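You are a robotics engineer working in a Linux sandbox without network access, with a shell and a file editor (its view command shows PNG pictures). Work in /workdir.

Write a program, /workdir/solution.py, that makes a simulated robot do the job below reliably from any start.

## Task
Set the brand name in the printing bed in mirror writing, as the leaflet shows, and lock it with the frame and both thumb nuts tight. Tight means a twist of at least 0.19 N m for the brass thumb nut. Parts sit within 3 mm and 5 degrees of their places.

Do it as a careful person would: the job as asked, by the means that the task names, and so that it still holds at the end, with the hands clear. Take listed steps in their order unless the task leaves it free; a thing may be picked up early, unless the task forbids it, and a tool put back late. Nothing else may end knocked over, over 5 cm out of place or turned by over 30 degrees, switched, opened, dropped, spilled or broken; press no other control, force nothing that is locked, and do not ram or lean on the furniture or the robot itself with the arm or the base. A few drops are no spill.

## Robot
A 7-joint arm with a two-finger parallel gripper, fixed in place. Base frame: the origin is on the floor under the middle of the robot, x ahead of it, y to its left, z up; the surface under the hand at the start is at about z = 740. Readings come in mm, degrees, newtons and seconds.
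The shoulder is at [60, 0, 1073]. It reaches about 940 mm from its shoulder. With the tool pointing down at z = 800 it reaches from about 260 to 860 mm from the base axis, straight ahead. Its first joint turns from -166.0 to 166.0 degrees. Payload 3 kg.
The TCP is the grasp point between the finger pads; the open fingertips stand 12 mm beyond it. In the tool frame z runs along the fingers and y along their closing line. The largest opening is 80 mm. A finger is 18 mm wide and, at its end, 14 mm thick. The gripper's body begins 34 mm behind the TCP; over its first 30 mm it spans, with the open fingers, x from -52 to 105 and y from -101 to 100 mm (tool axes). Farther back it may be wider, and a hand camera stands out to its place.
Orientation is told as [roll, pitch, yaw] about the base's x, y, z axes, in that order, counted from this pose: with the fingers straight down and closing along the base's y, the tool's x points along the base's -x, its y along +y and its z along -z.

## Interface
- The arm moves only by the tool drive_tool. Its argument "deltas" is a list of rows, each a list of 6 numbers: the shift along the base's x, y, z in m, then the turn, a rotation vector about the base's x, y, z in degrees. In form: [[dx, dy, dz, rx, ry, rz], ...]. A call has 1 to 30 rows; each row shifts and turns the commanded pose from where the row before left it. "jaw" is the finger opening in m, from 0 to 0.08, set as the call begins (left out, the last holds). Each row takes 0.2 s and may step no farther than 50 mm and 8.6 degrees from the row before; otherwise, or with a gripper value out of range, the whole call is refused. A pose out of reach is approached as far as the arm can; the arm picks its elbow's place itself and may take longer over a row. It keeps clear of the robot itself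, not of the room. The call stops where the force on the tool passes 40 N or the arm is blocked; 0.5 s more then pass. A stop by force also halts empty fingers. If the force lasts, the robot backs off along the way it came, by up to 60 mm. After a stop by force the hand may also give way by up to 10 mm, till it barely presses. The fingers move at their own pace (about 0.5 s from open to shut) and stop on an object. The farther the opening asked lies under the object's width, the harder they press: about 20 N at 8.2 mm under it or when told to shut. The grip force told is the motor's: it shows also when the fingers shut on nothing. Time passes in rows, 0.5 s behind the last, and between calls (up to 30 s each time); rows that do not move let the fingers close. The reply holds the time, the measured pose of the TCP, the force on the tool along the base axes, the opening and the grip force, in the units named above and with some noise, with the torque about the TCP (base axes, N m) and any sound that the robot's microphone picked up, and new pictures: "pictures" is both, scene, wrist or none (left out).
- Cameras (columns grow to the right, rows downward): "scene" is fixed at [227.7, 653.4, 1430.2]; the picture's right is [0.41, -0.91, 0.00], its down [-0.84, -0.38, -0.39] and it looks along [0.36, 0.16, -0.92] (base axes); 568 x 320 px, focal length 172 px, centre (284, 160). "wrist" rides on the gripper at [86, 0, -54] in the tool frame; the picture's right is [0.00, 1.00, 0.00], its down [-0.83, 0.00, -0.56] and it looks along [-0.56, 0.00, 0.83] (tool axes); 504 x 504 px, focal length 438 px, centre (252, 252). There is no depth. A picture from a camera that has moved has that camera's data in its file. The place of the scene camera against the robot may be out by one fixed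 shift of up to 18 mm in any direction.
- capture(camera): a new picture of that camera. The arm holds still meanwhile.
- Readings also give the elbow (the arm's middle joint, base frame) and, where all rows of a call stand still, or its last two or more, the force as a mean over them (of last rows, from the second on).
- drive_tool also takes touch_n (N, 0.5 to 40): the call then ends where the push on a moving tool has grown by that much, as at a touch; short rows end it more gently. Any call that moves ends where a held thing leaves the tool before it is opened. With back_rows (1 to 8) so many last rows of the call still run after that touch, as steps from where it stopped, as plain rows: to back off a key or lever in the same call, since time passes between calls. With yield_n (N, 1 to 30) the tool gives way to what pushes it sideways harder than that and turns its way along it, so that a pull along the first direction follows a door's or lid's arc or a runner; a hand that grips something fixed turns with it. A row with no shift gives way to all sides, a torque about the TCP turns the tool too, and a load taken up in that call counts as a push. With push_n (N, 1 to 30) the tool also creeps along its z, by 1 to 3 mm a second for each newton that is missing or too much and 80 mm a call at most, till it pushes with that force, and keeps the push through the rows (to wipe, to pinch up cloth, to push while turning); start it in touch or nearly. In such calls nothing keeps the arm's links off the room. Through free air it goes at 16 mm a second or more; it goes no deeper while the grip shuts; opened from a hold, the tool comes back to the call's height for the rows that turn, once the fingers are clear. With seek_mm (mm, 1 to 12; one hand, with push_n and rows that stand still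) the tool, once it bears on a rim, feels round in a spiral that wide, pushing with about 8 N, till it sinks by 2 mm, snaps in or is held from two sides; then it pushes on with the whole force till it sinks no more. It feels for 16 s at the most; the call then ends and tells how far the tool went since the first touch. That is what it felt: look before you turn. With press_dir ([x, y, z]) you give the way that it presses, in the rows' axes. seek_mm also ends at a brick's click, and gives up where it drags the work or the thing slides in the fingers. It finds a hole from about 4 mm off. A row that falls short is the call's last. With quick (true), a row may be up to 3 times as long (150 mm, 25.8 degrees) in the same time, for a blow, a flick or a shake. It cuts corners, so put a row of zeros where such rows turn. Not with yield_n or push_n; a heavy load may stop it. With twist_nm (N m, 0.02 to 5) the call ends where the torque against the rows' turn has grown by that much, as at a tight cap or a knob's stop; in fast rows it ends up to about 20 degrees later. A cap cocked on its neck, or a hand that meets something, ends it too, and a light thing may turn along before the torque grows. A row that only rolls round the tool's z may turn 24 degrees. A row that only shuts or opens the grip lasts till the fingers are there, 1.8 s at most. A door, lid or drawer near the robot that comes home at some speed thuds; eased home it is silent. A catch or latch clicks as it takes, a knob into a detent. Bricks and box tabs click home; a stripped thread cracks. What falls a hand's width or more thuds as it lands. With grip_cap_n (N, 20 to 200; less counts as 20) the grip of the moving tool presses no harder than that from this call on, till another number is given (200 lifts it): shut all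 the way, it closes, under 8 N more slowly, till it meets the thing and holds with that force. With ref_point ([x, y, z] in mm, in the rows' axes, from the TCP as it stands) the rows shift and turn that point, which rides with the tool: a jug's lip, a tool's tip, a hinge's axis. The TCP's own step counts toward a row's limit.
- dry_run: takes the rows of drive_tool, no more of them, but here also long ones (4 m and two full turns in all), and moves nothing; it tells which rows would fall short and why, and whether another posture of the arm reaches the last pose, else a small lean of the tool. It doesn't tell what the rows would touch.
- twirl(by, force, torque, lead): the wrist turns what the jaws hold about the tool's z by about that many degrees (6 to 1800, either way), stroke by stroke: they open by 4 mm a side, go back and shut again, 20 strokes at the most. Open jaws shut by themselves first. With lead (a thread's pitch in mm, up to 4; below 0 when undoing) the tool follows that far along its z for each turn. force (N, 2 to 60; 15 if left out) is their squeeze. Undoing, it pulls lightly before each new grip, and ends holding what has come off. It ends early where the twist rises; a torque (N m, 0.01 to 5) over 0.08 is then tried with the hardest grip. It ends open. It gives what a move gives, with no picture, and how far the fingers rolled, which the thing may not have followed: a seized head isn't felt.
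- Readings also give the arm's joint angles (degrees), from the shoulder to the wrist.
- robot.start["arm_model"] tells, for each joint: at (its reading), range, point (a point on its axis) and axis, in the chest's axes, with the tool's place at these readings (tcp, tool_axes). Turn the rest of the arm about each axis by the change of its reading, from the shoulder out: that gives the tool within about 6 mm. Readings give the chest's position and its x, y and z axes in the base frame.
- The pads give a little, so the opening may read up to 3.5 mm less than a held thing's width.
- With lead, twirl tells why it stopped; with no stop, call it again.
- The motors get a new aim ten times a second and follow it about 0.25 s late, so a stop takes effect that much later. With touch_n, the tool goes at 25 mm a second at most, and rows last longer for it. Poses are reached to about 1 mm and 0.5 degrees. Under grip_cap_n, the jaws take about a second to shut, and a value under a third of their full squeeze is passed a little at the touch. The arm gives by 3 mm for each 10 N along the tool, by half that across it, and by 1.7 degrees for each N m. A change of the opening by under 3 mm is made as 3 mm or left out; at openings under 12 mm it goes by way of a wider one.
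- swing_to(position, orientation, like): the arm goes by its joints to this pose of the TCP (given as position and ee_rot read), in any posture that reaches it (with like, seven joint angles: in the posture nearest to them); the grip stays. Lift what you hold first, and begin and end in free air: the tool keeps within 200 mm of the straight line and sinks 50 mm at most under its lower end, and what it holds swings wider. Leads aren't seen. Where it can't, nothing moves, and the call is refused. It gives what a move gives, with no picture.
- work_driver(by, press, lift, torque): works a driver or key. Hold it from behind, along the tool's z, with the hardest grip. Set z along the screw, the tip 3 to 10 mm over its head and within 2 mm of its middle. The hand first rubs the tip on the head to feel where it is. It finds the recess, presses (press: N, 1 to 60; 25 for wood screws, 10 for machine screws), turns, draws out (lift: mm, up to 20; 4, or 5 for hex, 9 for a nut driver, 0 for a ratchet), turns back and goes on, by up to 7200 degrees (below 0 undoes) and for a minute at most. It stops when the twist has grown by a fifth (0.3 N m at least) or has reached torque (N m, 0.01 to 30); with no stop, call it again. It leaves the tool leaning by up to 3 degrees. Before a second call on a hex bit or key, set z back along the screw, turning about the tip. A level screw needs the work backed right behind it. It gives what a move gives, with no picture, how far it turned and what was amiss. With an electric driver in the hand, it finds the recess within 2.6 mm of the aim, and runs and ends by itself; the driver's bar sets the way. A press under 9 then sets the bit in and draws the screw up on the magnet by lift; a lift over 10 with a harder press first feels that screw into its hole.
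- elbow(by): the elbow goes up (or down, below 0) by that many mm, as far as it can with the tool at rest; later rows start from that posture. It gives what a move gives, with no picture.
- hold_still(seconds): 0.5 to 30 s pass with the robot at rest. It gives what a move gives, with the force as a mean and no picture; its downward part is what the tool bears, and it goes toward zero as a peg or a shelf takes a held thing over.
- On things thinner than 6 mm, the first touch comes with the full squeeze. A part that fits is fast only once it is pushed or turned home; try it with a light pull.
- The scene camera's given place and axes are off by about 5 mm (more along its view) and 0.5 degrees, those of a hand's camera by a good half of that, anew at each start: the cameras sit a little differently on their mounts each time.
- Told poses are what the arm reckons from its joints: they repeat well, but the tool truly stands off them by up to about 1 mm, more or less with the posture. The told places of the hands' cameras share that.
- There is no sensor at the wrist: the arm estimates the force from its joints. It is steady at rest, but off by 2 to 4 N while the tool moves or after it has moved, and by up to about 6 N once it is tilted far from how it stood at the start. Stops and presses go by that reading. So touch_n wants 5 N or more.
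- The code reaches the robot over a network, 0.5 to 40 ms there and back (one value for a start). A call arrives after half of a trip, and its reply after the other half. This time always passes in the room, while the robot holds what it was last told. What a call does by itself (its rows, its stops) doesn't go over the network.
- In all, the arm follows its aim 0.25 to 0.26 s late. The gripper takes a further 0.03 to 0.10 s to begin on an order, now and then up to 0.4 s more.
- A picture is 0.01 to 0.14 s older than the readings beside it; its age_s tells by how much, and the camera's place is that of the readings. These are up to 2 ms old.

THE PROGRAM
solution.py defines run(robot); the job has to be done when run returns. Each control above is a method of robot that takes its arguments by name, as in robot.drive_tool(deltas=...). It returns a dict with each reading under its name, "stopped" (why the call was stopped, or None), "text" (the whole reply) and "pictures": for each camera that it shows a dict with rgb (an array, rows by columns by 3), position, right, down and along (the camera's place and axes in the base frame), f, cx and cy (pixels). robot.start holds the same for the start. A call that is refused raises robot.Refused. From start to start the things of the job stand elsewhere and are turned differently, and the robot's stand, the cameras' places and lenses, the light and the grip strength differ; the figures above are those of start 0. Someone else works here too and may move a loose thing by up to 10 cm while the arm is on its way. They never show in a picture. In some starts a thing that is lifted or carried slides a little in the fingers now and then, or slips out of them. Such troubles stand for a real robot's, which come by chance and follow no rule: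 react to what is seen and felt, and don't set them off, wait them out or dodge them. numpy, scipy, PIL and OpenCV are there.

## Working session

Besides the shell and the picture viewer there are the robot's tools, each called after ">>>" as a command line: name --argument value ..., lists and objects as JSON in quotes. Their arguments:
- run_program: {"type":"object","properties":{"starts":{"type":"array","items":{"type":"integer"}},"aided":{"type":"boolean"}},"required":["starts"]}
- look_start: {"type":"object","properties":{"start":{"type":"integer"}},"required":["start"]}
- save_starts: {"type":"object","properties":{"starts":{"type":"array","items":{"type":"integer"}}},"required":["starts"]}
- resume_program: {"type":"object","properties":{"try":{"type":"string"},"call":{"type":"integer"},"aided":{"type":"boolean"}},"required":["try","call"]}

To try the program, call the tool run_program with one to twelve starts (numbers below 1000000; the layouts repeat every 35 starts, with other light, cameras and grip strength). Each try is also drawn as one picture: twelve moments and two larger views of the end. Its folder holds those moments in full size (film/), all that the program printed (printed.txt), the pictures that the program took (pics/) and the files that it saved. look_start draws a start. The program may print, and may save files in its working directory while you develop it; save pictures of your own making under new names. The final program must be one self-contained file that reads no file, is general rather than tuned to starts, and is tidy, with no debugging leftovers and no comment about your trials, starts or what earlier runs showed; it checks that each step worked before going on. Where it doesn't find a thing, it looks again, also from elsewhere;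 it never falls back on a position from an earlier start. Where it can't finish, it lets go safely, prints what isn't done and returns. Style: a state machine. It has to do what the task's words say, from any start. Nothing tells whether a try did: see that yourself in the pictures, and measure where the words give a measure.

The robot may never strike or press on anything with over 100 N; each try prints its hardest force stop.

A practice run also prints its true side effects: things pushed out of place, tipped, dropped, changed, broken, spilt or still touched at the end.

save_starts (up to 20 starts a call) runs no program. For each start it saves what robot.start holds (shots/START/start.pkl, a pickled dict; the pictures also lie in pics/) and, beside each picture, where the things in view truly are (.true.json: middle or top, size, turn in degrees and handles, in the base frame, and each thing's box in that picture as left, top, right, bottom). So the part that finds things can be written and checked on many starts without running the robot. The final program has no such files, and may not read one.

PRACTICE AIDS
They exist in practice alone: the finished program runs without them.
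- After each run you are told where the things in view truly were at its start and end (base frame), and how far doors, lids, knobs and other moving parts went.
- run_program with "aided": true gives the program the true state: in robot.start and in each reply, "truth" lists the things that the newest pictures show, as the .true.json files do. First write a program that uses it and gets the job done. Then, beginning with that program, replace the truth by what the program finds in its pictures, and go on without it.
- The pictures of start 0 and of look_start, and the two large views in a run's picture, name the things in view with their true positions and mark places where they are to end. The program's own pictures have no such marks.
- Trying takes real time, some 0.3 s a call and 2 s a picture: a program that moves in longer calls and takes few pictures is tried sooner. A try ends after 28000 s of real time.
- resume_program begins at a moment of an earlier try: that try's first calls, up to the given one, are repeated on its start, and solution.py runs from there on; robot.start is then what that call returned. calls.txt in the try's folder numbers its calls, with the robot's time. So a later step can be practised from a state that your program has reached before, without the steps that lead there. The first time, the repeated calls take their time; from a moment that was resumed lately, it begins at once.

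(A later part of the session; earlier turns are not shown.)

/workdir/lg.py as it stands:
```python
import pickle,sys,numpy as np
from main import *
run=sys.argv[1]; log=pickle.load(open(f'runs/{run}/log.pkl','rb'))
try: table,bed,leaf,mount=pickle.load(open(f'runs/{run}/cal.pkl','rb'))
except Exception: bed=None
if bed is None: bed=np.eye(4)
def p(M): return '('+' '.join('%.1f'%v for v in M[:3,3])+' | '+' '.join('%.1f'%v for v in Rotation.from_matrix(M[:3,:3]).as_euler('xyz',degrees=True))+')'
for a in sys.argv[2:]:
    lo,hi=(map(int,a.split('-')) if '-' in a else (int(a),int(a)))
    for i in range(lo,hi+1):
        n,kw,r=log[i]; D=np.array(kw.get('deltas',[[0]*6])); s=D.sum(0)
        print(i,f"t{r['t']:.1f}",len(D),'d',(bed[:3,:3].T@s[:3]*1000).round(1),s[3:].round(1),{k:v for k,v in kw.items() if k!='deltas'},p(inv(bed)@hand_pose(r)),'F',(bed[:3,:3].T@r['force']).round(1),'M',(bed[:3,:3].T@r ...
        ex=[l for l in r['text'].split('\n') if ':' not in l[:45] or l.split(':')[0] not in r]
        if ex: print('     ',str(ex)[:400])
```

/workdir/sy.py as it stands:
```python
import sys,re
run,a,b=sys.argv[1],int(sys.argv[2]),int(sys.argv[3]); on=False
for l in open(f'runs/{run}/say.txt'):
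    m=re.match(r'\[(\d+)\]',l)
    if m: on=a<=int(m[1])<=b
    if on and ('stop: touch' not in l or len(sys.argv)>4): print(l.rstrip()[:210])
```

>>> run_program --starts '[1,2,5,10,11,12,13,14,15,16,17,27]' --aided true

```text
start 1: the program ran to its end; ended at 923 s after 524 calls; force stops 0; side effects: none; picture: runs/026_start1/film.png
truly, at the start (base frame, mm): letter m block middle [161.0, 644.0, 756.0], turned -80.0 degrees; letter a block middle [256.0, 496.0, 756.0], turned -93.0 degrees; letter r block middle [418.0, 405.0, 756.0], turned -107.0 degrees; letter l block middle [459.0, 317.0, 756.0], turned -95.0 degrees; letter i block middle [336.0, 480.0, 756.0], turned -4.0 degrees; letter c block middle [193.0, 537.0, 756.0], turned -26.0 degrees; letter o block middle [301.0, 424.0, 756.0], turned -67.0 degrees; letter t block middle [155.0, 828.0, 756.0], turned 111.0 degrees; locking frame middle [441.0, 622.0, 756.0], turned -45.0 degrees; brass thumb nut middle [243.0, 577.0, 747.0], turned -14.0 degrees; brass thumb nut middle [662.0, 581.0, 747.0], turned -102.0 degrees
truly, at the end (base frame, mm): letter m block middle [412.0, 517.0, 768.0], turned -46.0 degrees; letter a block middle [392.0, 537.0, 768.0], turned -46.0 degrees; letter r block middle [375.0, 555.0, 768.0], turned -46.0 degrees; letter l block middle [360.0, 570.0, 768.0], turned -46.0 degrees; letter i block middle [349.0, 582.0, 768.0], turned 134.0 degrees; letter c block middle [336.0, 594.0, 768.0], turned -46.0 degrees; letter o block middle [320.0, 611.0, 768.0], turned -46.0 degrees; letter t block middle [304.0, 627.0, 768.0], turned -46.0 degrees; locking frame middle [359.0, 571.0, 764.0], turned 134.0 degrees; brass thumb nut middle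 [268.0, 664.0, 774.0], turned 35.0 degrees; brass thumb nut middle [450.0, 478.0, 774.0], turned -73.0 degrees; printing bed middle [359.0, 571.0, 759.0], turned -46.0 degrees; frame rest middle [441.0, 623.0, 747.0], turned -45.0 degrees; leaflet middle [501.0, 841.0, 873.0], turned -37.0 degrees
real 1477 cpu 24 calls 525

start 2: the program ran to its end; ended at 907 s after 541 calls; force stops 0; side effects: none; picture: runs/026_start2/film.png
truly, at the start (base frame, mm): letter m block middle [173.0, 717.0, 756.0], turned 141.0 degrees; letter a block middle [114.0, 571.0, 756.0], turned -37.0 degrees; letter r block middle [429.0, 277.0, 756.0], turned 43.0 degrees; letter l block middle [396.0, 347.0, 756.0], turned 167.0 degrees; letter i block middle [589.0, 411.0, 756.0], turned -175.0 degrees; letter c block middle [291.0, 369.0, 756.0], turned 98.0 degrees; letter o block middle [237.0, 491.0, 756.0], turned 82.0 degrees; letter t block middle [305.0, 768.0, 756.0], turned -74.0 degrees; locking frame middle [451.0, 616.0, 756.0], turned -34.0 degrees; brass thumb nut middle [245.0, 742.0, 747.0], turned 50.0 degrees; brass thumb nut middle [611.0, 495.0, 747.0], turned -90.0 degrees; printing bed middle [359.0, 501.0, 759.0], turned -45.0 degrees; pour cone middle [-16.0, 748.0, 758.0], turned -135.0 degrees
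truly, at the end (base frame, mm): letter m block middle [412.0, 447.0, 768.0], turned -45.0 degrees; letter a block middle [393.0, 467.0, 768.0], turned -45.0 degrees; letter r block middle [375.0, 484.0, 768.0], turned -45.0 degrees; letter l block middle [360.0, 499.0, 768.0], turned -45.0 degrees; letter i block middle [348.0, 511.0, 768.0], turned -45.0 degrees; letter c block middle [336.0, 524.0, 768.0], turned -45.0 degrees; letter o block middle [320.0, 540.0, 768.0], turned 135.0 degrees; letter t block middle [304.0, 556.0, 768.0], turned -45.0 degrees; locking frame middle [360.0, 499.0, 764.0], turned 134.0 degrees; brass thumb nut middle [269.0, 593.0, 774.0], turned 63.0 degrees; brass thumb nut middle [450.0, 407.0, 774.0], turned -68.0 degrees; printing bed middle [359.0, 500.0, 759.0], turned -46.0 degrees; frame rest middle [451.0, 616.0, 747.0], turned -34.0 degrees; leaflet middle [665.0, 681.0, 873.0], turned -38.0 degrees
real 1428 cpu 23 calls 542

start 5: the program ran to its end; ended at 875 s after 507 calls; force stops 0; side effects: none; picture: runs/026_start5/film.png
truly, at the start (base frame, mm): letter m block middle [204.0, 693.0, 756.0], turned -136.0 degrees; letter a block middle [163.0, 732.0, 756.0], turned -51.0 degrees; letter r block middle [358.0, 457.0, 756.0], turned 169.0 degrees; letter l block middle [399.0, 369.0, 756.0], turned -98.0 degrees; letter i block middle [675.0, 416.0, 756.0], turned 157.0 degrees; letter c block middle [300.0, 509.0, 756.0], turned -88.0 degrees; letter o block middle [531.0, 338.0, 756.0], turned 143.0 degrees; letter t block middle [213.0, 815.0, 756.0], turned 41.0 degrees; locking frame middle [497.0, 610.0, 756.0], turned -30.0 degrees; brass thumb nut middle [102.0, 740.0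, 747.0], turned -32.0 degrees; brass thumb nut middle [596.0, 451.0, 747.0], turned 121.0 degrees
truly, at the end (base frame, mm): letter m block middle [449.0, 483.0, 768.0], turned -45.0 degrees; letter a block middle [429.0, 503.0, 768.0], turned -45.0 degrees; letter r block middle [411.0, 520.0, 768.0], turned -45.0 degrees; letter l block middle [396.0, 535.0, 768.0], turned -45.0 degrees; letter i block middle [385.0, 547.0, 768.0], turned -45.0 degrees; letter c block middle [372.0, 559.0, 768.0], turned -45.0 degrees; letter o block middle [355.0, 576.0, 768.0], turned -45.0 degrees; letter t block middle [339.0, 592.0, 768.0], turned -46.0 degrees; locking frame middle [395.0, 536.0, 764.0], turned 135.0 degrees; brass thumb nut middle [303.0, 628.0, 774.0], turned -83.0 degrees; brass thumb nut middle [487.0, 444.0, 774.0], turned 148.0 degrees; printing bed middle [395.0, 536.0, 759.0], turned -45.0 degrees; frame rest middle [498.0, 611.0, 747.0], turned -30.0 degrees; leaflet middle [633.0, 764.0, 873.0], turned -48.0 degrees
real 1448 cpu 21 calls 508

start 10: the program ran to its end; ended at 1019 s after 554 calls; force stops 0; side effects: none; picture: runs/026_start10/film.png
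truly, at the start (base frame, mm): letter m block middle [140.0, 552.0, 756.0], turned -180.0 degrees; letter a block middle [225.0, 586.0, 756.0], turned -1.0 degrees; letter r block middle [584.0, 265.0, 756.0], turned -124.0 degrees; letter l block middle [604.0, 379.0, 756.0], turned -38.0 degrees; letter i block middle [680.0, 384.0, 756.0], turned -2.0 degrees; letter c block middle [140.0, 794.0, 756.0], turned 47.0 degrees; letter o block middle [388.0, 272.0, 756.0], turned 74.0 degrees; letter t block middle [291.0, 709.0, 756.0], turned 103.0 degrees; locking frame middle [470.0, 533.0, 756.0], turned -45.0 degrees; brass thumb nut middle [555.0, 340.0, 747.0], turned -172.0 degrees
truly, at the end (base frame, mm): letter m block middle [448.0, 412.0, 768.0], turned -45.0 degrees; letter a block middle [428.0, 431.0, 768.0], turned -45.0 degrees; letter r block middle [411.0, 449.0, 768.0], turned -45.0 degrees; letter l block middle [396.0, 464.0, 768.0], turned -45.0 degrees; letter i block middle [384.0, 476.0, 768.0], turned 135.0 degrees; letter c block middle [372.0, 488.0, 768.0], turned -45.0 degrees; letter o block middle [355.0, 505.0, 768.0], turned 135.0 degrees; letter t block middle [339.0, 521.0, 768.0], turned -46.0 degrees; locking frame middle [394.0, 465.0, 764.0], turned 135.0 degrees; brass thumb nut middle [303.0, 557.0, 774.0], turned -78.0 degrees; brass thumb nut middle [486.0, 373.0, 774.0], turned -122.0 degrees; printing bed middle [394.0, 465.0, 759.0], turned -45.0 degrees; frame rest middle [470.0, 533.0, 747.0], turned -45.0 degrees; leaflet middle [597.0, 676.0, 873.0], turned -47.0 degrees
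truly, parts that move: light switch rocker turns from -7 (shut) to 7 (open) degrees: 7 at the start, 7 to 7 on the way, 7 at the end
real 1534 cpu 29 calls 555

start 11: the program ran to its end; ended at 864 s after 501 calls; force stops 0; side effects: none; picture: runs/026_start11/film.png
truly, at the start (base frame, mm): letter m block middle [270.0, 395.0, 756.0], turned 151.0 degrees; letter a block middle [184.0, 545.0, 756.0], turned -120.0 degrees; letter r block middle [377.0, 276.0, 756.0], turned -115.0 degrees; letter l block middle [604.0, 373.0, 756.0], turned 142.0 degrees; letter i block middle [662.0, 475.0, 756.0], turned -136.0 degrees; letter c block middle [168.0, 478.0, 756.0], turned 68.0 degrees; letter o block middle [494.0, 193.0, 756.0], turned 144.0 degrees; letter t block middle [97.0, 565.0, 756.0], turned 85.0 degrees; locking frame middle [456.0, 553.0, 756.0], turned -39.0 degrees; brass thumb nut middle [351.0, 372.0, 747.0], turned 99.0 degrees; brass thumb nut middle [685.0, 329.0, 747.0], turned -122.0 degrees; printing bed middle [394.0, 465.0, 759.0], turned -45.0 degrees; frame rest middle [456.0, 553.0, 747.0], turned -39.0 degrees
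truly, at the end (base frame, mm): letter m block middle [447.0, 411.0, 768.0], turned -45.0 degrees; letter a block middle [428.0, 431.0, 768.0], turned -45.0 degrees; letter r block middle [410.0, 449.0, 768.0], turned -45.0 degrees; letter l block middle [395.0, 464.0, 768.0], turned -46.0 degrees; letter i block middle [383.0, 476.0, 768.0], turned -46.0 degrees; letter c block middle [371.0, 488.0, 768.0], turned -46.0 degrees; letter o block middle [355.0, 505.0, 768.0], turned -46.0 degrees; letter t block middle [339.0, 522.0, 768.0], turned -46.0 degrees; locking frame middle [394.0, 465.0, 764.0], turned 134.0 degrees; brass thumb nut middle [303.0, 558.0, 774.0], turned 145.0 degrees; brass thumb nut middle [485.0, 372.0, 774.0], turned -74.0 degrees; printing bed middle [394.0, 465.0, 759.0], turned -46.0 degrees; frame rest middle [457.0, 554.0, 747.0], turned -40.0 degrees; leaflet middle [644.0, 722.0, 873.0], turned -48.0 degrees
truly, parts that move: light switch rocker turns from -7 (shut) to 7 (open) degrees: 7 at the start, 7 to 7 on the way, 7 at the end
real 1336 cpu 19 calls 502

start 12: the program ran to its end; ended at 990 s after 568 calls; force stops 0; side effects: none; picture: runs/026_start12/film.png
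truly, at the start (base frame, mm): letter m block middle [88.0, 681.0, 756.0], turned 97.0 degrees; letter a block middle [228.0, 645.0, 756.0], turned -152.0 degrees; letter r block middle [520.0, 214.0, 756.0], turned 12.0 degrees; letter l block middle [600.0, 299.0, 756.0], turned 93.0 degrees; letter i block middle [379.0, 224.0, 756.0], turned 160.0 degrees; letter c block middle [180.0, 567.0, 756.0], turned -68.0 degrees; letter o block middle [337.0, 276.0, 756.0], turned -30.0 degrees; letter t block middle [68.0, 602.0, 756.0], turned 126.0 degrees; locking frame middle [440.0, 558.0, 754.0], turned -47.0 degrees; brass thumb nut middle [247.0, 393.0, 747.0], turned -83.0 degrees; brass thumb nut middle [550.0, 355.0, 747.0], turned -49.0 degrees; printing bed middle [359.0, 430.0, 759.0], turned -45.0 degrees; frame rest middle [470.0, 504.0, 747.0], turned -53.0 degrees
truly, at the end (base frame, mm): letter m block middle [412.0, 377.0, 768.0], turned -45.0 degrees; letter a block middle [393.0, 397.0, 768.0], turned -45.0 degrees; letter r block middle [375.0, 414.0, 768.0], turned -45.0 degrees; letter l block middle [360.0, 429.0, 768.0], turned -45.0 degrees; letter i block middle [348.0, 441.0, 768.0], turned -45.0 degrees; letter c block middle [336.0, 453.0, 768.0], turned -45.0 degrees; letter o block middle [320.0, 470.0, 768.0], turned 135.0 degrees; letter t block middle [303.0, 486.0, 768.0], turned -45.0 degrees; locking frame middle [359.0, 430.0, 764.0], turned 135.0 degrees; brass thumb nut middle [267.0, 522.0, 774.0], turned -65.0 degrees; brass thumb nut middle [450.0, 338.0, 774.0], turned -21.0 degrees; printing bed middle [359.0, 430.0, 759.0], turned -45.0 degrees; frame rest middle [471.0, 505.0, 747.0], turned -53.0 degrees;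 leaflet middle [564.0, 703.0, 873.0], turned -46.0 degrees
real 1606 cpu 26 calls 569

start 13: the program ran to its end; ended at 972 s after 542 calls; force stops 0; side effects: none; picture: runs/026_start13/film.png
truly, at the start (base frame, mm): letter m block middle [228.0, 460.0, 756.0], turned 129.0 degrees; letter a block middle [142.0, 735.0, 756.0], turned -70.0 degrees; letter r block middle [524.0, 230.0, 756.0], turned -147.0 degrees; letter l block middle [599.0, 338.0, 756.0], turned -71.0 degrees; letter i block middle [675.0, 302.0, 756.0], turned 164.0 degrees; letter c block middle [170.0, 536.0, 756.0], turned 149.0 degrees; letter o block middle [633.0, 496.0, 756.0], turned 177.0 degrees; letter t block middle [310.0, 333.0, 756.0], turned -48.0 degrees; locking frame middle [436.0, 615.0, 754.0], turned 149.0 degrees; brass thumb nut middle [313.0, 403.0, 747.0], turned 102.0 degrees; brass thumb nut middle [597.0, 445.0, 747.0], turned 129.0 degrees; printing bed middle [395.0, 465.0, 759.0], turned -45.0 degrees; frame rest middle [479.0, 572.0, 747.0], turned -46.0 degrees
truly, at the end (base frame, mm): letter m block middle [447.0, 411.0, 768.0], turned -46.0 degrees; letter a block middle [428.0, 431.0, 768.0], turned -46.0 degrees; letter r block middle [410.0, 449.0, 768.0], turned -46.0 degrees; letter l block middle [395.0, 464.0, 768.0], turned -46.0 degrees; letter i block middle [384.0, 476.0, 768.0], turned -46.0 degrees; letter c block middle [372.0, 489.0, 768.0], turned -46.0 degrees; letter o block middle [355.0, 505.0, 768.0], turned -46.0 degrees; letter t block middle [339.0, 521.0, 768.0], turned -46.0 degrees; locking frame middle [394.0, 465.0, 764.0], turned -46.0 degrees; brass thumb nut middle [303.0,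 558.0, 774.0], turned 149.0 degrees; brass thumb nut middle [485.0, 372.0, 774.0], turned 155.0 degrees; printing bed middle [394.0, 465.0, 759.0], turned -45.0 degrees; frame rest middle [479.0, 572.0, 747.0], turned -46.0 degrees; leaflet middle [592.0, 751.0, 873.0], turned -49.0 degrees
real 1561 cpu 25 calls 543

start 14: the program ran to its end; ended at 992 s after 566 calls; force stops 1, the hardest at 40 N; side effects: none; picture: runs/026_start14/film.png
truly, at the start (base frame, mm): letter m block middle [189.0, 554.0, 756.0], turned 70.0 degrees; letter a block middle [231.0, 472.0, 756.0], turned -170.0 degrees; letter r block middle [589.0, 343.0, 756.0], turned -140.0 degrees; letter l block middle [436.0, 284.0, 756.0], turned -4.0 degrees; letter i block middle [333.0, 358.0, 756.0], turned -137.0 degrees; letter c block middle [284.0, 395.0, 756.0], turned -15.0 degrees; letter o block middle [487.0, 333.0, 756.0], turned -166.0 degrees; letter t block middle [14.0, 757.0, 756.0], turned -141.0 degrees; locking frame middle [468.0, 535.0, 756.0], turned -38.0 degrees; brass thumb nut middle [110.0, 578.0, 747.0], turned -55.0 degrees; brass thumb nut middle [447.0, 707.0, 747.0], turned -38.0 degrees; printing bed middle [324.0, 536.0, 759.0], turned -45.0 degrees
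truly, at the end (base frame, mm): letter m block middle [378.0, 482.0, 768.0], turned -45.0 degrees; letter a block middle [358.0, 502.0, 768.0], turned -45.0 degrees; letter r block middle [341.0, 520.0, 768.0], turned -45.0 degrees; letter l block middle [326.0, 535.0, 768.0], turned -45.0 degrees; letter i block middle [314.0, 546.0, 768.0], turned -45.0 degrees; letter c block middle [302.0, 559.0, 768.0], turned -46.0 degrees; letter o block middle [285.0, 575.0, 768.0], turned -46.0 degrees; letter t block middle [269.0, 592.0, 768.0], turned -46.0 degrees; locking frame middle [325.0, 535.0, 764.0], turned 135.0 degrees; brass thumb nut middle [233.0, 628.0, 774.0], turned 170.0 degrees; brass thumb nut middle [416.0, 443.0, 774.0], turned -22.0 degrees; printing bed middle [325.0, 535.0, 759.0], turned -45.0 degrees; frame rest middle [406.0, 616.0, 747.0], turned -45.0 degrees; leaflet middle [549.0, 806.0, 873.0], turned -46.0 degrees
real 1610 cpu 31 calls 567

start 15: the program ran to its end; ended at 1085 s after 572 calls; force stops 0; side effects: none; picture: runs/026_start15/film.png
truly, at the start (base frame, mm): letter m block middle [75.0, 657.0, 756.0], turned 28.0 degrees; letter a block middle [232.0, 583.0, 756.0], turned 133.0 degrees; letter r block middle [337.0, 414.0, 756.0], turned 101.0 degrees; letter l block middle [427.0, 340.0, 756.0], turned 141.0 degrees; letter i block middle [634.0, 382.0, 756.0], turned 138.0 degrees; letter c block middle [394.0, 383.0, 756.0], turned -50.0 degrees; letter o block middle [655.0, 283.0, 756.0], turned 126.0 degrees; letter t block middle [295.0, 469.0, 756.0], turned 1.0 degrees; locking frame middle [471.0, 639.0, 756.0], turned -57.0 degrees; brass thumb nut middle [262.0, 693.0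, 747.0], turned 143.0 degrees; brass thumb nut middle [499.0, 288.0, 747.0], turned -23.0 degrees; printing bed middle [430.0, 501.0, 759.0], turned -45.0 degrees
truly, at the end (base frame, mm): letter m block middle [483.0, 447.0, 768.0], turned -45.0 degrees; letter a block middle [463.0, 466.0, 768.0], turned -45.0 degrees; letter r block middle [446.0, 483.0, 768.0], turned -45.0 degrees; letter l block middle [431.0, 499.0, 768.0], turned -45.0 degrees; letter i block middle [420.0, 511.0, 768.0], turned -45.0 degrees; letter c block middle [407.0, 523.0, 768.0], turned -45.0 degrees; letter o block middle [391.0, 540.0, 768.0], turned -45.0 degrees; letter t block middle [374.0, 555.0, 768.0], turned -46.0 degrees; locking frame middle [430.0, 500.0, 764.0], turned -45.0 degrees; brass thumb nut middle [338.0, 592.0, 774.0], turned 8.0 degrees; brass thumb nut middle [521.0, 408.0, 774.0], turned -26.0 degrees; printing bed middle [430.0, 500.0, 759.0], turned -45.0 degrees; frame rest middle [471.0, 639.0, 747.0], turned -57.0 degrees; leaflet middle [669.0, 707.0, 873.0], turned -40.0 degrees
real 1731 cpu 31 calls 573

start 16: the program ran to its end; ended at 871 s after 528 calls; force stops 0; side effects: none; picture: runs/026_start16/film.png
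truly, at the start (base frame, mm): letter m block middle [136.0, 524.0, 756.0], turned 89.0 degrees; letter a block middle [208.0, 337.0, 756.0], turned 113.0 degrees; letter r block middle [486.0, 215.0, 756.0], turned -67.0 degrees; letter l block middle [578.0, 400.0, 756.0], turned -99.0 degrees; letter i block middle [545.0, 309.0, 756.0], turned 68.0 degrees; letter c block middle [265.0, 394.0, 756.0], turned -157.0 degrees; letter o block middle [317.0, 293.0, 756.0], turned -46.0 degrees; letter t block middle [181.0, 443.0, 756.0], turned -133.0 degrees; locking frame middle [397.0, 550.0, 756.0], turned -36.0 degrees; brass thumb nut middle [70.0, 646.0, 747.0], turned 52.0 degrees; brass thumb nut middle [423.0, 161.0, 747.0], turned -134.0 degrees; pour cone middle [-16.0, 677.0, 758.0], turned -135.0 degrees; corner post middle [48.0, 755.0, 775.0], turned -45.0 degrees; corner post middle [104.0, 812.0, 775.0], turned -45.0 degrees; corner post middle [-9.0, 812.0, 775.0], turned -45.0 degrees; doughnut pattern middle [-83.0, 745.0, 749.0], turned -135.0 degrees
truly, at the end (base frame, mm): letter m block middle [412.0, 377.0, 768.0], turned -46.0 degrees; letter a block middle [392.0, 396.0, 768.0], turned -46.0 degrees; letter r block middle [376.0, 414.0, 768.0], turned -46.0 degrees; letter l block middle [360.0, 429.0, 768.0], turned -46.0 degrees; letter i block middle [348.0, 441.0, 768.0], turned 134.0 degrees; letter c block middle [336.0, 453.0, 768.0], turned -46.0 degrees; letter o block middle [320.0, 470.0, 768.0], turned -46.0 degrees; letter t block middle [303.0, 487.0, 768.0], turned -46.0 degrees; locking frame middle [360.0, 430.0, 764.0], turned 135.0 degrees; brass thumb nut middle [268.0, 522.0, 774.0], turned -2.0 degrees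; brass thumb nut middle [451.0, 338.0, 774.0], turned -91.0 degrees; printing bed middle [359.0, 430.0, 759.0], turned -45.0 degrees; frame rest middle [398.0, 550.0, 747.0], turned -36.0 degrees; leaflet middle [591.0, 700.0, 873.0], turned -40.0 degrees
real 1422 cpu 20 calls 529

start 17: the program ran to its end; ended at 994 s after 586 calls; force stops 1, the hardest at 40 N; side effects: none; picture: runs/026_start17/film.png
truly, at the start (base frame, mm): letter m block middle [141.0, 751.0, 756.0], turned 134.0 degrees; letter a block middle [-10.0, 612.0, 756.0], turned 88.0 degrees; letter r block middle [426.0, 267.0, 756.0], turned 10.0 degrees; letter l block middle [301.0, 332.0, 756.0], turned 112.0 degrees; letter i block middle [528.0, 392.0, 756.0], turned 173.0 degrees; letter c block middle [223.0, 740.0, 756.0], turned 38.0 degrees; letter o block middle [136.0, 466.0, 756.0], turned 57.0 degrees; letter t block middle [213.0, 445.0, 756.0], turned 119.0 degrees; locking frame middle [377.0, 607.0, 756.0], turned 130.0 degrees; brass thumb nut middle [105.0, 547.0, 747.0], turned -176.0 degrees; brass thumb nut middle [489.0, 288.0, 747.0], turned 169.0 degrees
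truly, at the end (base frame, mm): letter m block middle [342.0, 446.0, 768.0], turned -45.0 degrees; letter a block middle [322.0, 466.0, 768.0], turned -45.0 degrees; letter r block middle [305.0, 483.0, 768.0], turned -45.0 degrees; letter l block middle [290.0, 498.0, 768.0], turned -45.0 degrees; letter i block middle [278.0, 510.0, 768.0], turned -45.0 degrees; letter c block middle [266.0, 522.0, 768.0], turned -45.0 degrees; letter o block middle [249.0, 539.0, 768.0], turned 135.0 degrees; letter t block middle [233.0, 556.0, 768.0], turned -46.0 degrees; locking frame middle [288.0, 499.0, 764.0], turned 134.0 degrees; brass thumb nut middle [197.0, 592.0, 774.0], turned 44.0 degrees; brass thumb nut middle [380.0, 407.0, 774.0], turned -162.0 degrees; printing bed middle [288.0, 499.0, 759.0], turned -45.0 degrees; frame rest middle [373.0, 584.0, 747.0], turned -42.0 degrees; leaflet middle [562.0, 701.0, 873.0], turned -40.0 degrees
real 1534 cpu 27 calls 587

start 27: the program ran to its end; ended at 903 s after 536 calls; force stops 1, the hardest at 40 N; side effects: none; picture: runs/026_start27/film.png
truly, at the start (base frame, mm): letter m block middle [621.0, 183.0, 756.0], turned -12.0 degrees; letter a block middle [609.0, 284.0, 756.0], turned -7.0 degrees; letter r block middle [563.0, 216.0, 756.0], turned 2.0 degrees; letter l block middle [592.0, 34.0, 756.0], turned -175.0 degrees; letter i block middle [552.0, 136.0, 756.0], turned -96.0 degrees; letter c block middle [550.0, 361.0, 756.0], turned -26.0 degrees; letter o block middle [706.0, -10.0, 756.0], turned -66.0 degrees; letter t block middle [718.0, 541.0, 756.0], turned -133.0 degrees; locking frame middle [841.0, 346.0, 755.0], turned 100.0 degrees; brass thumb nut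 middle [676.0, 444.0, 747.0], turned -28.0 degrees; brass thumb nut middle [741.0, -65.0, 747.0], turned -31.0 degrees
truly, at the end (base frame, mm): letter m block middle [708.0, 124.0, 768.0], turned -90.0 degrees; letter a block middle [708.0, 152.0, 768.0], turned -90.0 degrees; letter r block middle [708.0, 177.0, 768.0], turned -90.0 degrees; letter l block middle [708.0, 198.0, 768.0], turned -90.0 degrees; letter i block middle [708.0, 215.0, 768.0], turned -90.0 degrees; letter c block middle [708.0, 232.0, 768.0], turned -90.0 degrees; letter o block middle [708.0, 256.0, 768.0], turned 90.0 degrees; letter t block middle [708.0, 279.0, 768.0], turned -91.0 degrees; locking frame middle [708.0, 199.0, 764.0], turned 90.0 degrees; brass thumb nut middle [708.0, 330.0, 774.0], turned -26.0 degrees; brass thumb nut middle [708.0, 70.0, 774.0], turned -6.0 degrees; printing bed middle [708.0, 200.0, 759.0], turned -90.0 degrees; frame rest middle [822.0, 209.0, 747.0], turned -93.0 degrees; leaflet middle [1029.0, 141.0, 873.0], turned -95.0 degrees
truly, parts that move: light switch rocker turns from -7 (shut) to 7 (open) degrees: 7 at the start, 7 to 7 on the way, 7 at the end
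real 1508 cpu 22 calls 537
```

```bash
cd /workdir; for d in runs/026_*; do echo "== $d"; grep -E '!!|NO|jiggle|SEARCH|SHIFT|twist|silh|stop: [^t]|swing' $d/say.txt | cut -c1-190; done
```

```text
== runs/026_start1
[4]     swing_to [225.0, 434.5, 1108.9] [ 47. -10.  21. 122.   4.  78.  -3.] [ 68. -10.   1. 122.   0.  78.  -0.] 
[115]     swing_to [308.1, 526.3, 997.5] [ 46.  13.  19. 112.  -3.  60.  21.] [ 60.  13.   4. 112.   1.  60.  19.] 
[153] SHIFT T t=348
[179] SEARCH frame t=411
[207] SHIFT first nut t=498
[367]     twist 0.28 0.22 0.26 0.05 0.07 0.04 0.25 0.28 0.21 0.14 0.09 0.11 26.6
[517]     twist 0.04 0.04 0.19 0.22 0.25 0.25 0.17 0.08 0.05 0.42 0.16 0.19 28.0
[522]     swing_to [307.1, 525.7, 997.9] [ 46.  13.  20. 112.  -3.  60.  23.] [ 63.  12.   2. 112.   1.  60.  19.] 
== runs/026_start10
[5]     swing_to [426.0, 287.5, 1109.7] [ 19. -10.  18. 122.   3.  78.  -3.] [ 37. -10.   1. 122.   0.  78.  -0.] 
[42]     swing_to [352.0, 422.2, 993.9] [ 34.   2.  21. 127.   0.  56.  10.] [ 52.   2.   3. 127.   1.  56.   9.] 
[80]   !! Setback the part 'L' isn't where it was
[83] SEARCH L t=205
[95] SHIFT L t=248
[125] SHIFT I t=320
[153] SHIFT C t=392
[197] SHIFT T t=503
[220] SEARCH frame t=563
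[245]     swing_to [352.2, 423.4, 993.7] [ 34.   2.  21. 127.   1.  56.  10.] [ 54.   2.   1. 127.   2.  56.   9.] 
[397]     twist -0.02 0.16 0.17 0.10 0.07 0.03 0.02 0.13 0.20 0.17 0.14 0.07 24.0
[402]     swing_to [352.0, 423.6, 993.0] [ 34.   2.  21. 127.  -0.  56.  10.] [ 54.   2.   1. 127.   1.  56.   9.] 
[547]     twist 0.13 0.23 0.16 0.08 0.08 0.03 0.10 0.18 0.20 0.19 0.06 -0.02 24.0
[552]     swing_to [352.4, 422.4, 993.5] [ 89.   2. -34. 127.   3.  56.   8.] [ 72.   2. -17. 127.   2.  56.   9.] 
== runs/026_start11
[34]     jiggle
[58]     swing_to [347.1, 418.0, 1003.2] [ 31.   0.  24. 128.   1.  57.  10.] [ 31.   0.  24. 128.   1.  57.  10.] 
[81]     swing_to [348.3, 419.1, 1003.1] [ 27.   1.  28. 128.   1.  57.  10.] [ 27.   1.  28. 128.   1.  57.  10.] 
[98]     swing_to [347.8, 419.2, 1003.9] [ 20.   0.  35. 128.   1.  57.   9.] [ 20.   0.  35. 128.   1.  57.   9.] 
[117]     swing_to [348.1, 418.6, 1003.2] [ 19.   0.  36. 128.   1.  57.  10.] [ 19.   0.  36. 128.   1.  57.  10.] 
[140]     swing_to [347.7, 418.5, 1002.1] [ 29.   0.  26. 128.   1.  56.   9.] [ 29.   0.  26. 128.   1.  56.   9.] 
[158]     swing_to [348.0, 418.7, 1003.8] [ 17.   0.  38. 128.   1.  57.   9.] [ 17.   0.  38. 128.   1.  57.   9.] 
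[177]     swing_to [347.5, 419.4, 1003.1] [ 18.   1.  37. 128.   1.  57.  10.] [ 18.   1.  37. 128.   1.  57.  10.] 
[178] SEARCH frame t=408
[203]     swing_to [346.9, 418.8, 1002.3] [  6.   1.  49. 128.   0.  57.  10.] [  6.   1.  49. 128.   0.  57.  10.] 
[346]     twist 0.18 0.06 0.18 0.26 0.27 0.22 0.15 0.08 0.11 0.27 0.20 0.15 27.9
[351]     swing_to [348.2, 419.4, 1003.6] [  3.   1.  52. 128.   0.  57.  10.] [  3.   1.  52. 128.   0.  57.  10.] 
[494]     twist 0.05 0.06 0.23 0.27 0.21 0.10 -0.01 0.05 0.33 0.20 0.09 0.12 26.0
[499]     swing_to [347.8, 419.3, 1003.1] [ -8.   1.  63. 128.   0.  57.  10.] [  8.   1.  48. 128.   1.  57.  10.] 
== runs/026_start12
[30] SHIFT M t=86
[52]     swing_to [312.2, 381.7, 997.2] [ 37.  -8.  19. 138.   4.  55.   8.] [ 54.  -7.   2. 138.   2.  54.  11.] 
[75]     swing_to [312.0, 380.8, 997.1] [ 40.  -8.  16. 138.   4.  54.   8.] [ 53.  -8.   4. 138.   2.  54.  10.] 
[104] SHIFT L t=247
[152]     swing_to [311.5, 382.3, 996.2] [ 41.  -8.  16. 138.   3.  54.   9.] [ 54.  -7.   2. 138.   1.  54.  10.] 
[197]     swing_to [312.6, 382.5, 996.4] [ 18.  -9.  38. 138.   8.  55.   5.] [ 54.  -7.   2. 138.   2.  54.  10.] 
[204] SHIFT T t=456
[233] SEARCH frame t=522
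[403]     twist 0.20 0.21 0.17 0.08 0.07 0.09 0.22 0.25 0.15 0.12 0.02 0.04 27.6
[408]     swing_to [310.7, 381.5, 996.6] [ 23.  -9.  33. 138.   7.  55.   6.] [ 53.  -7.   3. 138.   2.  55.  10.] 
[561]     twist 0.00 0.11 0.31 0.10 0.15 0.08 0.04 0.04 0.18 0.19 0.16 0.11 28.0
[566]     swing_to [310.6, 381.6, 995.8] [ 41.  -8.  15. 138.   4.  54.   9.] [ 55.  -7.   2. 138.   2.  54.  10.] 
== runs/026_start13
[46]     swing_to [350.7, 419.4, 989.4] [ 84.   2. -29. 128.   3.  55.   8.] [ 64.   2.  -9. 128.   2.  55.   9.] 
[119] SHIFT C t=279
[142]     swing_to [350.2, 420.0, 989.6] [ 27.   2.  28. 128.  -0.  55.  10.] [ 47.   2.   8. 128.   1.  55.  10.] 
[149] SHIFT O t=353
[177]   !! Setback the part 'T' wasn't gripped
[180] SEARCH T t=433
[186]     swing_to [351.1, 419.2, 988.6] [ 40.   2.  15. 128.   0.  55.  10.] [ 40.   2.  15. 128.   0.  55.  10.] 
[209] SEARCH frame t=503
[229]     swing_to [351.5, 418.8, 989.1] [ 40.   2.  16. 128.   0.  55.  10.] [ 40.   2.  16. 128.   0.  55.  10.] 
[380]     twist 0.05 0.09 0.24 0.19 0.06 0.17 0.03 0.06 0.31 0.16 0.15 0.11 27.1
[385]     swing_to [350.2, 420.2, 988.8] [ 21.   2.  34. 128.  -1.  55.  10.] [ 42.   2.  13. 128.   0.  55.  10.] 
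[535]     twist 0.12 0.17 0.00 -0.02 0.19 0.16 0.03 0.14 0.02 -0.09 0.31 0.16 25.7
[540]     swing_to [349.2, 419.7, 988.6] [ 21.   2.  34. 128.  -0.  55.  11.] [ 40.   2.  16. 128.   1.  55.  10.] 
== runs/026_start14
[10]     stop: stopped in row 4: the force on the tool passed its limit at 40 N (the readings are from after the stop); the c [400.0, 460.3, 774.6] [0.7, 1.1, -1.3] 0.0 
[75] SHIFT R t=181
[187] SHIFT T t=431
[194]     swing_to [282.3, 489.3, 993.8] [ 87.   6. -22. 122.   5.  57.  17.] [ 63.   6.   2. 123.   2.  56.  19.] 
[211] SEARCH frame t=490
[229]     swing_to [284.3, 489.1, 993.7] [ 42.   6.  23. 122.  -0.  57.  20.] [ 63.   6.   2. 122.   2.  57.  18.] 
[236] SHIFT first nut t=560
[400]     twist 0.34 0.17 0.24 -0.09 0.03 0.12 0.30 0.24 0.21 0.18 0.12 0.07 27.7
[560]     twist 0.22 0.01 0.01 0.24 0.05 0.15 0.22 0.11 0.07 0.17 0.28 0.25 29.1
== runs/026_start15
[5]     swing_to [327.2, 381.0, 1109.6] [ 37. -10.  17. 122.   2.  78.  -2.] [ 55. -10.  -0. 122.  -0.  78.   0.] 
[32] SHIFT M t=89
[43]   !! Setback the part 'M' wasn't gripped
[46] SEARCH M t=125
[153] SHIFT O t=413
[167]     stop: stopped in row 8: the held thing left the tool; the commanded pose is now the measured one [574.5, 356.9, 824.4] [0.3, -1.1, -1.1] 0.0 
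[167]   !! Setback the arm was stopped on its way
[170] SEARCH O t=454
[205]     stop: stopped in row 5: the held thing left the tool; the commanded pose is now the measured one [319.7, 499.3, 823.1] [-0.3, -0.1, -0.4] 0.0 
[205]   !! Setback the arm was stopped on its way
[208] SEARCH T t=547
[236]     swing_to [382.7, 456.3, 997.6] [ 72.  10. -18. 117.   4.  59.   7.] [ 55.   9.  -0. 117.   1.  59.   9.] 
[237] SEARCH frame t=618
[279]     jiggle
[413]     twist 0.15 0.00 0.34 0.12 0.04 0.26 0.17 0.12 0.21 0.45 0.28 0.16 32.2
[418]     swing_to [382.0, 455.6, 997.4] [ 28.  10.  28. 118.  -4.  59.  13.] [ 54.   9.   1. 118.   1.  58.   9.] 
[566]     twist 0.27 0.23 0.12 0.02 0.06 0.26 0.31 0.09 0.11 0.06 0.07 0.31 31.6
== runs/026_start16
[4]     swing_to [342.3, 368.3, 1108.8] [ 70. -10. -17. 122.  -3.  78.   2.] [ 52. -10.   1. 122.   0.  78.  -0.] 
[40]     jiggle
[67]     swing_to [313.0, 383.0, 990.9] [ 87.  -8. -30. 138.  -4.  54.  14.] [ 56.  -6.   0. 138.   1.  54.  10.] 
[85]     jiggle
[151]     swing_to [312.8, 380.5, 991.0] [ 30.  -8.  26. 138.   6.  54.   7.] [ 50.  -7.   6. 138.   2.  54.  10.] 
[182] SEARCH frame t=405
[207]     swing_to [312.6, 381.5, 991.5] [ 23.  -8.  33. 138.   7.  54.   6.] [ 54.  -7.   2. 138.   2.  54.  10.] 
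[358]     twist 0.03 0.07 0.28 0.23 0.22 0.00 0.00 0.08 0.30 0.12 0.23 0.13 26.9
[363]     swing_to [312.9, 382.3, 991.8] [ 26.  -8.  30. 138.   5.  54.   8.] [ 51.  -7.   6. 138.   2.  54.  10.] 
[521]     twist 0.06 0.08 0.26 0.21 0.21 0.18 -0.02 0.03 0.28 0.24 0.16 0.13 27.9
[526]     swing_to [312.3, 381.9, 991.8] [ 37.  -7.  19. 138.   4.  54.   9.] [ 50.  -7.   6. 138.   2.  54.  10.] 
== runs/026_start17
[5]     swing_to [384.2, 334.1, 1110.0] [ 25. -10.  20. 122.   3.  78.  -2.] [ 44. -10.   2. 122.   0.  78.   0.] 
[32] SHIFT M t=86
[54]     swing_to [237.6, 453.0, 999.4] [ 45.  -3.  23. 133.   4.  55.  20.] [ 59.  -3.   9. 133.   3.  55.  21.] 
[70]     swing_to [239.2, 452.2, 999.9] [ 52.  -3.  16. 132.   3.  55.  20.] [ 68.  -3.   0. 132.   2.  55.  21.] 
[99] SHIFT L t=241
[128]     swing_to [238.7, 452.4, 1000.0] [ 42.  -3.  26. 132.   4.  56.  20.] [ 57.  -3.  11. 132.   3.  55.  21.] 
[147]     swing_to [237.3, 452.7, 999.4] [ 50.  -3.  17. 132.   4.  55.  20.] [ 66.  -3.   2. 132.   2.  55.  21.] 
[194]   !! Setback the part 'T' isn't where it was
[197] SEARCH T t=439
[209] SHIFT T t=478
[239] SEARCH frame t=542
[399]     stop: stopped in row 1: the force on the tool passed its limit at 40 N (the readings are from after the stop); the c [379.3, 408.1, 783.9] [-0.7, -2.4, -0.3] 30.7 
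[416]     twist 0.07 0.20 0.17 0.19 0.05 0.09 -0.02 0.29 0.07 -0.06 -0.03 0.15 25.1
[421]     swing_to [237.9, 454.0, 1000.7] [ 44.  -3.  24. 132.   4.  56.  21.] [ 60.  -3.   8. 132.   3.  56.  22.] 
[580]     twist 0.14 0.21 0.13 0.01 0.02 0.28 0.25 0.16 0.12 0.03 0.07 0.00 25.0
== runs/026_start2
[46]     swing_to [318.4, 456.3, 990.3] [ 81.   4. -21. 125.   3.  56.  13.] [ 67.   4.  -7. 125.   2.  56.  14.] 
[82]     swing_to [317.4, 455.6, 990.7] [ 84.   4. -24. 126.   4.  56.  12.] [ 60.   4.  -0. 126.   2.  56.  14.] 
[99]     swing_to [317.3, 455.8, 990.2] [ 43.   4.  17. 126.   0.  56.  15.] [ 56.   4.   4. 125.   1.  56.  14.] 
[128] SHIFT C t=294
[151]     swing_to [317.9, 455.1, 989.7] [ 86.   4. -26. 125.   4.  56.  12.] [ 61.   4.  -1. 126.   2.  56.  14.] 
[173] SHIFT T t=402
[197] SEARCH frame t=457
[222]     swing_to [318.7, 456.0, 990.8] [ 43.   4.  17. 125.   0.  56.  15.] [ 56.   4.   4. 125.   1.  56.  14.] 
[380]     twist 0.19 0.13 0.12 0.27 0.25 0.22 0.24 0.07 0.00 0.26 0.23 0.20 30.4
[534]     twist 0.10 0.10 0.12 0.32 0.23 0.12 0.16 0.01 0.10 0.28 0.27 0.18 30.0
[539]     swing_to [316.6, 455.9, 990.2] [ 36.   4.  25. 125.  -1.  56.  17.] [ 48.   4.  13. 126.   0.  55.  16.] 
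== runs/026_start27
[4]     swing_to [473.5, 212.7, 1108.8] [ 10. -10.  16. 122.   3.  78.  -3.] [ 24. -10.   3. 122.   1.  77.  -1.] 
[11]     stop: stopped in row 3: the force on the tool passed its limit at 40 N (the readings are from after the stop); the c [708.1, 92.5, 774.1] [0.2, -0.8, -0.2] 0.0 
[79]     swing_to [645.6, 199.0, 988.9] [ 38.  20. -21. 104.  10.  62.  12.] [ 18.  19.   0. 104.   2.  61.  17.] 
[136]     jiggle
[172] SHIFT T t=374
[195] SEARCH frame t=432
[201] SHIFT frame t=450
[376]     twist 0.04 0.04 0.25 0.21 0.07 0.05 -0.15 0.03 0.26 0.25 -0.03 0.05 28.0
[530]     twist 0.21 0.23 0.15 0.09 0.01 0.12 0.24 0.15 0.17 0.04 -0.04 0.09 27.9
== runs/026_start5
[82]     jiggle
[156] SHIFT T t=364
[183] SEARCH frame t=425
[208]     swing_to [349.0, 497.2, 990.1] [ 37.  13.  23. 114.  -4.  59.  17.] [ 60.  12.  -0. 114.   2.  59.  13.] 
[351]     twist 0.13 0.07 0.14 0.39 0.32 0.14 0.31 0.13 -0.07 0.29 0.21 0.15 29.2
[356]     swing_to [349.7, 496.7, 990.6] [ 44.  12.  16. 114.  -2.  58.  16.] [ 59.  12.   0. 114.   2.  58.  14.] 
[501]     twist 0.10 0.23 0.24 0.10 0.10 0.01 0.11 0.23 0.31 0.17 0.12 0.09 28.6
```

```bash
cd /workdir && python3 sy.py 026_start17 262 420 | cut -c1-220; python3 lg.py 026_start17 392-403 | cut -c1-260
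```

```text
[265]     held (0.3 -0.0 -13.0 | -0.1 -0.1 -0.0) change (0.1 -0.0 0.3 | -0.1 -0.1 -0.0) m0.93 s1.00
[265]     width 24.1 force 25.0 [2.1, -1.6, -0.4]
[265] SET first nut t=611
[266]     held (0.3 -0.1 -13.0 | -0.0 -0.1 -0.0) change (-0.0 -0.0 0.0 | 0.0 -0.0 -0.0) m0.96 s1.00
[266]     bed change (-0.2 0.1 0.0 | 0.0 0.0 0.1) m0.47 s0.39
[276] TIGHTEN first nut t=623
[281]     stroke False [24.1, 24.1, 23.7, 23.7, 23.7] [-0.09, -0.09, -0.02, 0.2, -0.01] [0.8, 1.5, 0.8] [379.8, 408.9, 786.4] 24.9
[289]     stroke False [23.7, 23.7, 23.7, 23.7, 23.7] [-0.04, -0.05, -0.06, 0.08, -0.01] [-1.0, -1.0, 0.1] [380.0, 409.0, 782.8] 24.6
[297]     stroke False [24.4, 24.4, 24.4, 24.4, 24.4] [-0.06, -0.06, 0.12, -0.03, 0.09] [1.9, 0.1, -0.7] [380.3, 409.0, 783.2] 25.5
[305]     stroke False [23.7, 23.7, 23.7, 23.7, 23.7] [0.07, 0.09, 0.16, -0.04, -0.02] [3.6, -0.8, 0.5] [380.0, 408.7, 783.0] 25.4
[313]     stroke False [24.4, 24.4, 24.4, 24.4, 24.4] [0.02, 0.01, -0.18, -0.11, 0.02] [-1.2, -0.5, 0.6] [379.6, 409.1, 783.1] 25.1
[321]     stroke False [24.1, 24.1, 23.7, 23.7, 23.7] [-0.15, -0.12, -0.22, -0.05, -0.11] [1.0, 0.1, 0.1] [379.7, 408.9, 783.1] 24.9
[329]     stroke False [24.4, 24.4, 24.1, 24.1, 24.1] [-0.1, -0.11, 0.0, -0.06, -0.11] [-0.8, -0.8, -1.1] [379.9, 408.9, 783.3] 25.2
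[337]     stroke False [24.1, 24.1, 23.7, 23.7, 23.7] [-0.07, -0.02, -0.14, -0.01, -0.17] [0.5, 1.5, 0.6] [379.5, 409.2, 783.6] 24.4
[345]     stroke False [24.1, 24.1, 24.1, 24.1, 24.1] [-0.16, -0.15, 0.06, -0.19, 0.0] [0.1, 0.3, 1.0] [379.5, 409.0, 783.4] 25.6
[353]     stroke False [24.1, 24.1, 24.1, 24.1, 24.1] [-0.13, -0.15, -0.02, 0.02, 0.19] [0.0, -0.7, 1.2] [380.3, 408.9, 782.6] 25.1
[361]     stroke True [24.1, 24.1, 23.7, 24.1, 24.4] [0.04, 0.05, -0.13, 0.22, 0.2] [-0.6, -1.9, 1.0] [379.5, 408.7, 782.8] 24.8
[369]     stroke True [23.7, 23.7, 24.1, 24.1, 24.4] [0.22, 0.28, -0.04, 0.22, 0.16] [1.1, -4.9, 1.7] [379.6, 408.5, 782.7] 25.3
[377]     stroke True [23.7, 23.7, 24.1, 24.1, 24.4] [0.03, 0.05, -0.04, 0.31, 0.03] [1.4, -5.5, 0.2] [379.6, 408.4, 782.9] 25.4
[399]     stop: stopped in row 1: the force on the tool passed its limit at 40 N (the readings are from after the stop); the c [379.3, 408.1, 783.9] [-0.7, -2.4, -0.3] 30.7
[416]     twist 0.07 0.20 0.17 0.19 0.05 0.09 -0.02 0.29 0.07 -0.06 -0.03 0.15 25.1
[419] INSPECT first nut t=780
392 t755.5 1 d [0. 0. 0.] [0. 0. 0.] {'jaw': 0.037} (128.2 2.3 43.1 | 0.2 -0.1 -121.6) F [ 0.9 -2.3  0. ] M [ 0.2   0.14 -0.1 ] w 37.4  
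393 t756.4 1 d [0. 0. 0.] [0. 0. 0.] {'jaw': 0.0} (129.3 1.6 43.1 | 0.2 -0.1 -121.7) F [ 3.3 -4.5  0.2] M [ 0.28  0.14 -0.01] w 24.1  
394 t757.2 1 d [0. 0. 0.] [-0. -0. -5.] {} (129.6 1.9 43.1 | 0.1 0.2 -127.0) F [ 4.2 -1.7  0.8] M [-0.01  0.03  0.05] w 24.1  
395 t758.1 1 d [0. 0. 0.] [0. 0. 0.] {'jaw': 0.037} (128.1 2.1 42.8 | 0.1 0.2 -127.1) F [ 1.1 -1.8  0.9] M [0.16 0.23 0.  ] w 37.0  
396 t759.0 1 d [0. 0. 0.] [0. 0. 0.] {'jaw': 0.0} (129.1 0.9 42.8 | 0.3 0.1 -127.2) F [ 2.4 -3.7  1.9] M [ 0.06  0.14 -0.12] w 24.1  
397 t759.7 1 d [0. 0. 0.] [ 0. -0. -5.] {} (129.7 1.9 43.0 | 0.3 0.1 -131.5) F [ 3.9 -3.   1.7] M [0.1  0.42 0.04] w 23.7  
398 t760.6 1 d [0. 0. 0.] [0. 0. 0.] {'jaw': 0.037} (128.3 1.8 44.0 | 0.3 0.1 -132.0) F [ 1.  -1.3  0.3] M [ 0.04  0.24 -0.05] w 36.6  
399 t761.3 1 d [0. 0. 0.] [0. 0. 0.] {'jaw': 0.0} (129.1 0.9 43.7 | 0.4 0.0 -132.1) F [ 1.2 -2.2 -0.3] M [ 0.15  0.17 -0.12] w 30.7 STOP 
400 t762.0 1 d [0. 0. 0.] [ 0. -0. -5.] {} (129.6 0.9 43.6 | 0.6 -0.1 -137.0) F [ 3.4 -3.8 -1.1] M [-0.08  0.3  -0.08] w 24.8  
401 t762.9 1 d [0. 0. 0.] [0. 0. 0.] {'jaw': 0.037} (129.0 2.1 43.4 | 0.6 -0.1 -137.0) F [ 1.6 -1.8 -1.7] M [ 0.14  0.27 -0.06] w 37.0  
402 t763.8 1 d [0. 0. 0.] [0. 0. 0.] {'jaw': 0.0} (129.6 1.0 43.3 | 0.6 -0.1 -137.0) F [ 3.7 -4.9 -0.4] M [ 0.04  0.24 -0.02] w 24.1  
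403 t764.5 1 d [0. 0. 0.] [-0. -0. -5.] {} (130.0 1.2 43.3 | 0.6 0.2 -141.6) F [ 4.7 -3.2  0.5] M [-0.02  0.28  0.12] w 24.1  
```

```bash
cd /workdir && cat ed.py; grep -h "table 7" runs/02[236]_*/say.txt | cut -c1-100 | awk '{print $3}' | sort | uniq -c; for d in runs/026_*; do grep -A3 CALIBRATE $d/say.txt | grep stop | cut -c1-60,110-200; done; for r in runs/02[23]_*; do grep -H 'passed its limit' $r/say.txt | cut -c1-60,150-230; done
```

```text
def sub(fn,old,new):
    s=open(fn).read(); assert s.count(old)==1,(fn,old,s.count(old)); open(fn,'w').write(s.replace(old,new))
def between(fn,a,b,new):
    s=open(fn).read(); i=s.index(a); j=s.index(b,i); open(fn,'w').write(s[:i]+new+s[j:])
p1,p2,p3,p4,p5,p6=['src/'+n+'.py' for n in 'p1_shapes p2_vision p3_find p4_arm p5_scene p6_job'.split()]
      1 739.6
      1 739.7
      1 739.8
      1 740.0
      2 740.1
      6 740.2
      3 740.3
      7 740.4
      2 740.5
      3 740.6
      3 740.7
      2 740.8
      1 740.9
      1 741.0
[11]     stop: touch [434.1, 495.8, 774.4] [-1.9, 0.9, -1.0]
[12]     stop: touch [469.9, 389.7, 774.2] [-1.1, 0.9, 1.7] 
[9]     stop: touch [469.6, 390.0, 774.7] [0.1, -0.8, 2.2] 0
[9]     stop: touch [435.4, 354.2, 774.1] [0.1, -0.7, 0.3] 0
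[9]     stop: touch [470.9, 389.6, 774.4] [-2.8, -1.2, 6.0] 
[10]     stop: stopped in row 4: the force on the tool passethe stop); the c [400.0, 460.3, 774.6] [0.7, 1.1, -1.3] 0.0 
[12]     stop: touch [505.9, 425.1, 774.2] [-1.6, -1.8, -0.7
[11]     stop: touch [434.6, 353.8, 773.6] [0.6, 0.6, 0.6] 0
[12]     stop: touch [364.3, 425.1, 774.4] [0.8, 0.1, 2.5] 0
[10]     stop: touch [435.8, 425.3, 774.2] [-1.1, 0.8, 1.3] 
[11]     stop: stopped in row 3: the force on the tool passethe stop); the c [708.1, 92.5, 774.1] [0.2, -0.8, -0.2] 0.0 
[9]     stop: touch [469.9, 461.1, 774.5] [-1.5, -2.5, -0.4]
runs/022_start27/say.txt:[325]     stop: stopped in row 16: e  [569.4, 260.7, 752.5] [0.8, -0.9, -1.1] 53.3 
runs/022_start33/say.txt:[354]     stop: stopped in row 15: e  [501.9, 365.5, 754.4] [-0.4, 0.8, 2.5] 36.7 
runs/022_start34/say.txt:[365]     stop: stopped in row 9: t c [345.8, 366.9, 782.4] [-2.0, 0.5, 1.0] 24.0 
runs/023_start3/say.txt:[389]     stop: stopped in row 18: t  [214.8, 836.0, 756.0] [0.1, -1.2, 2.3] 37.4 
```

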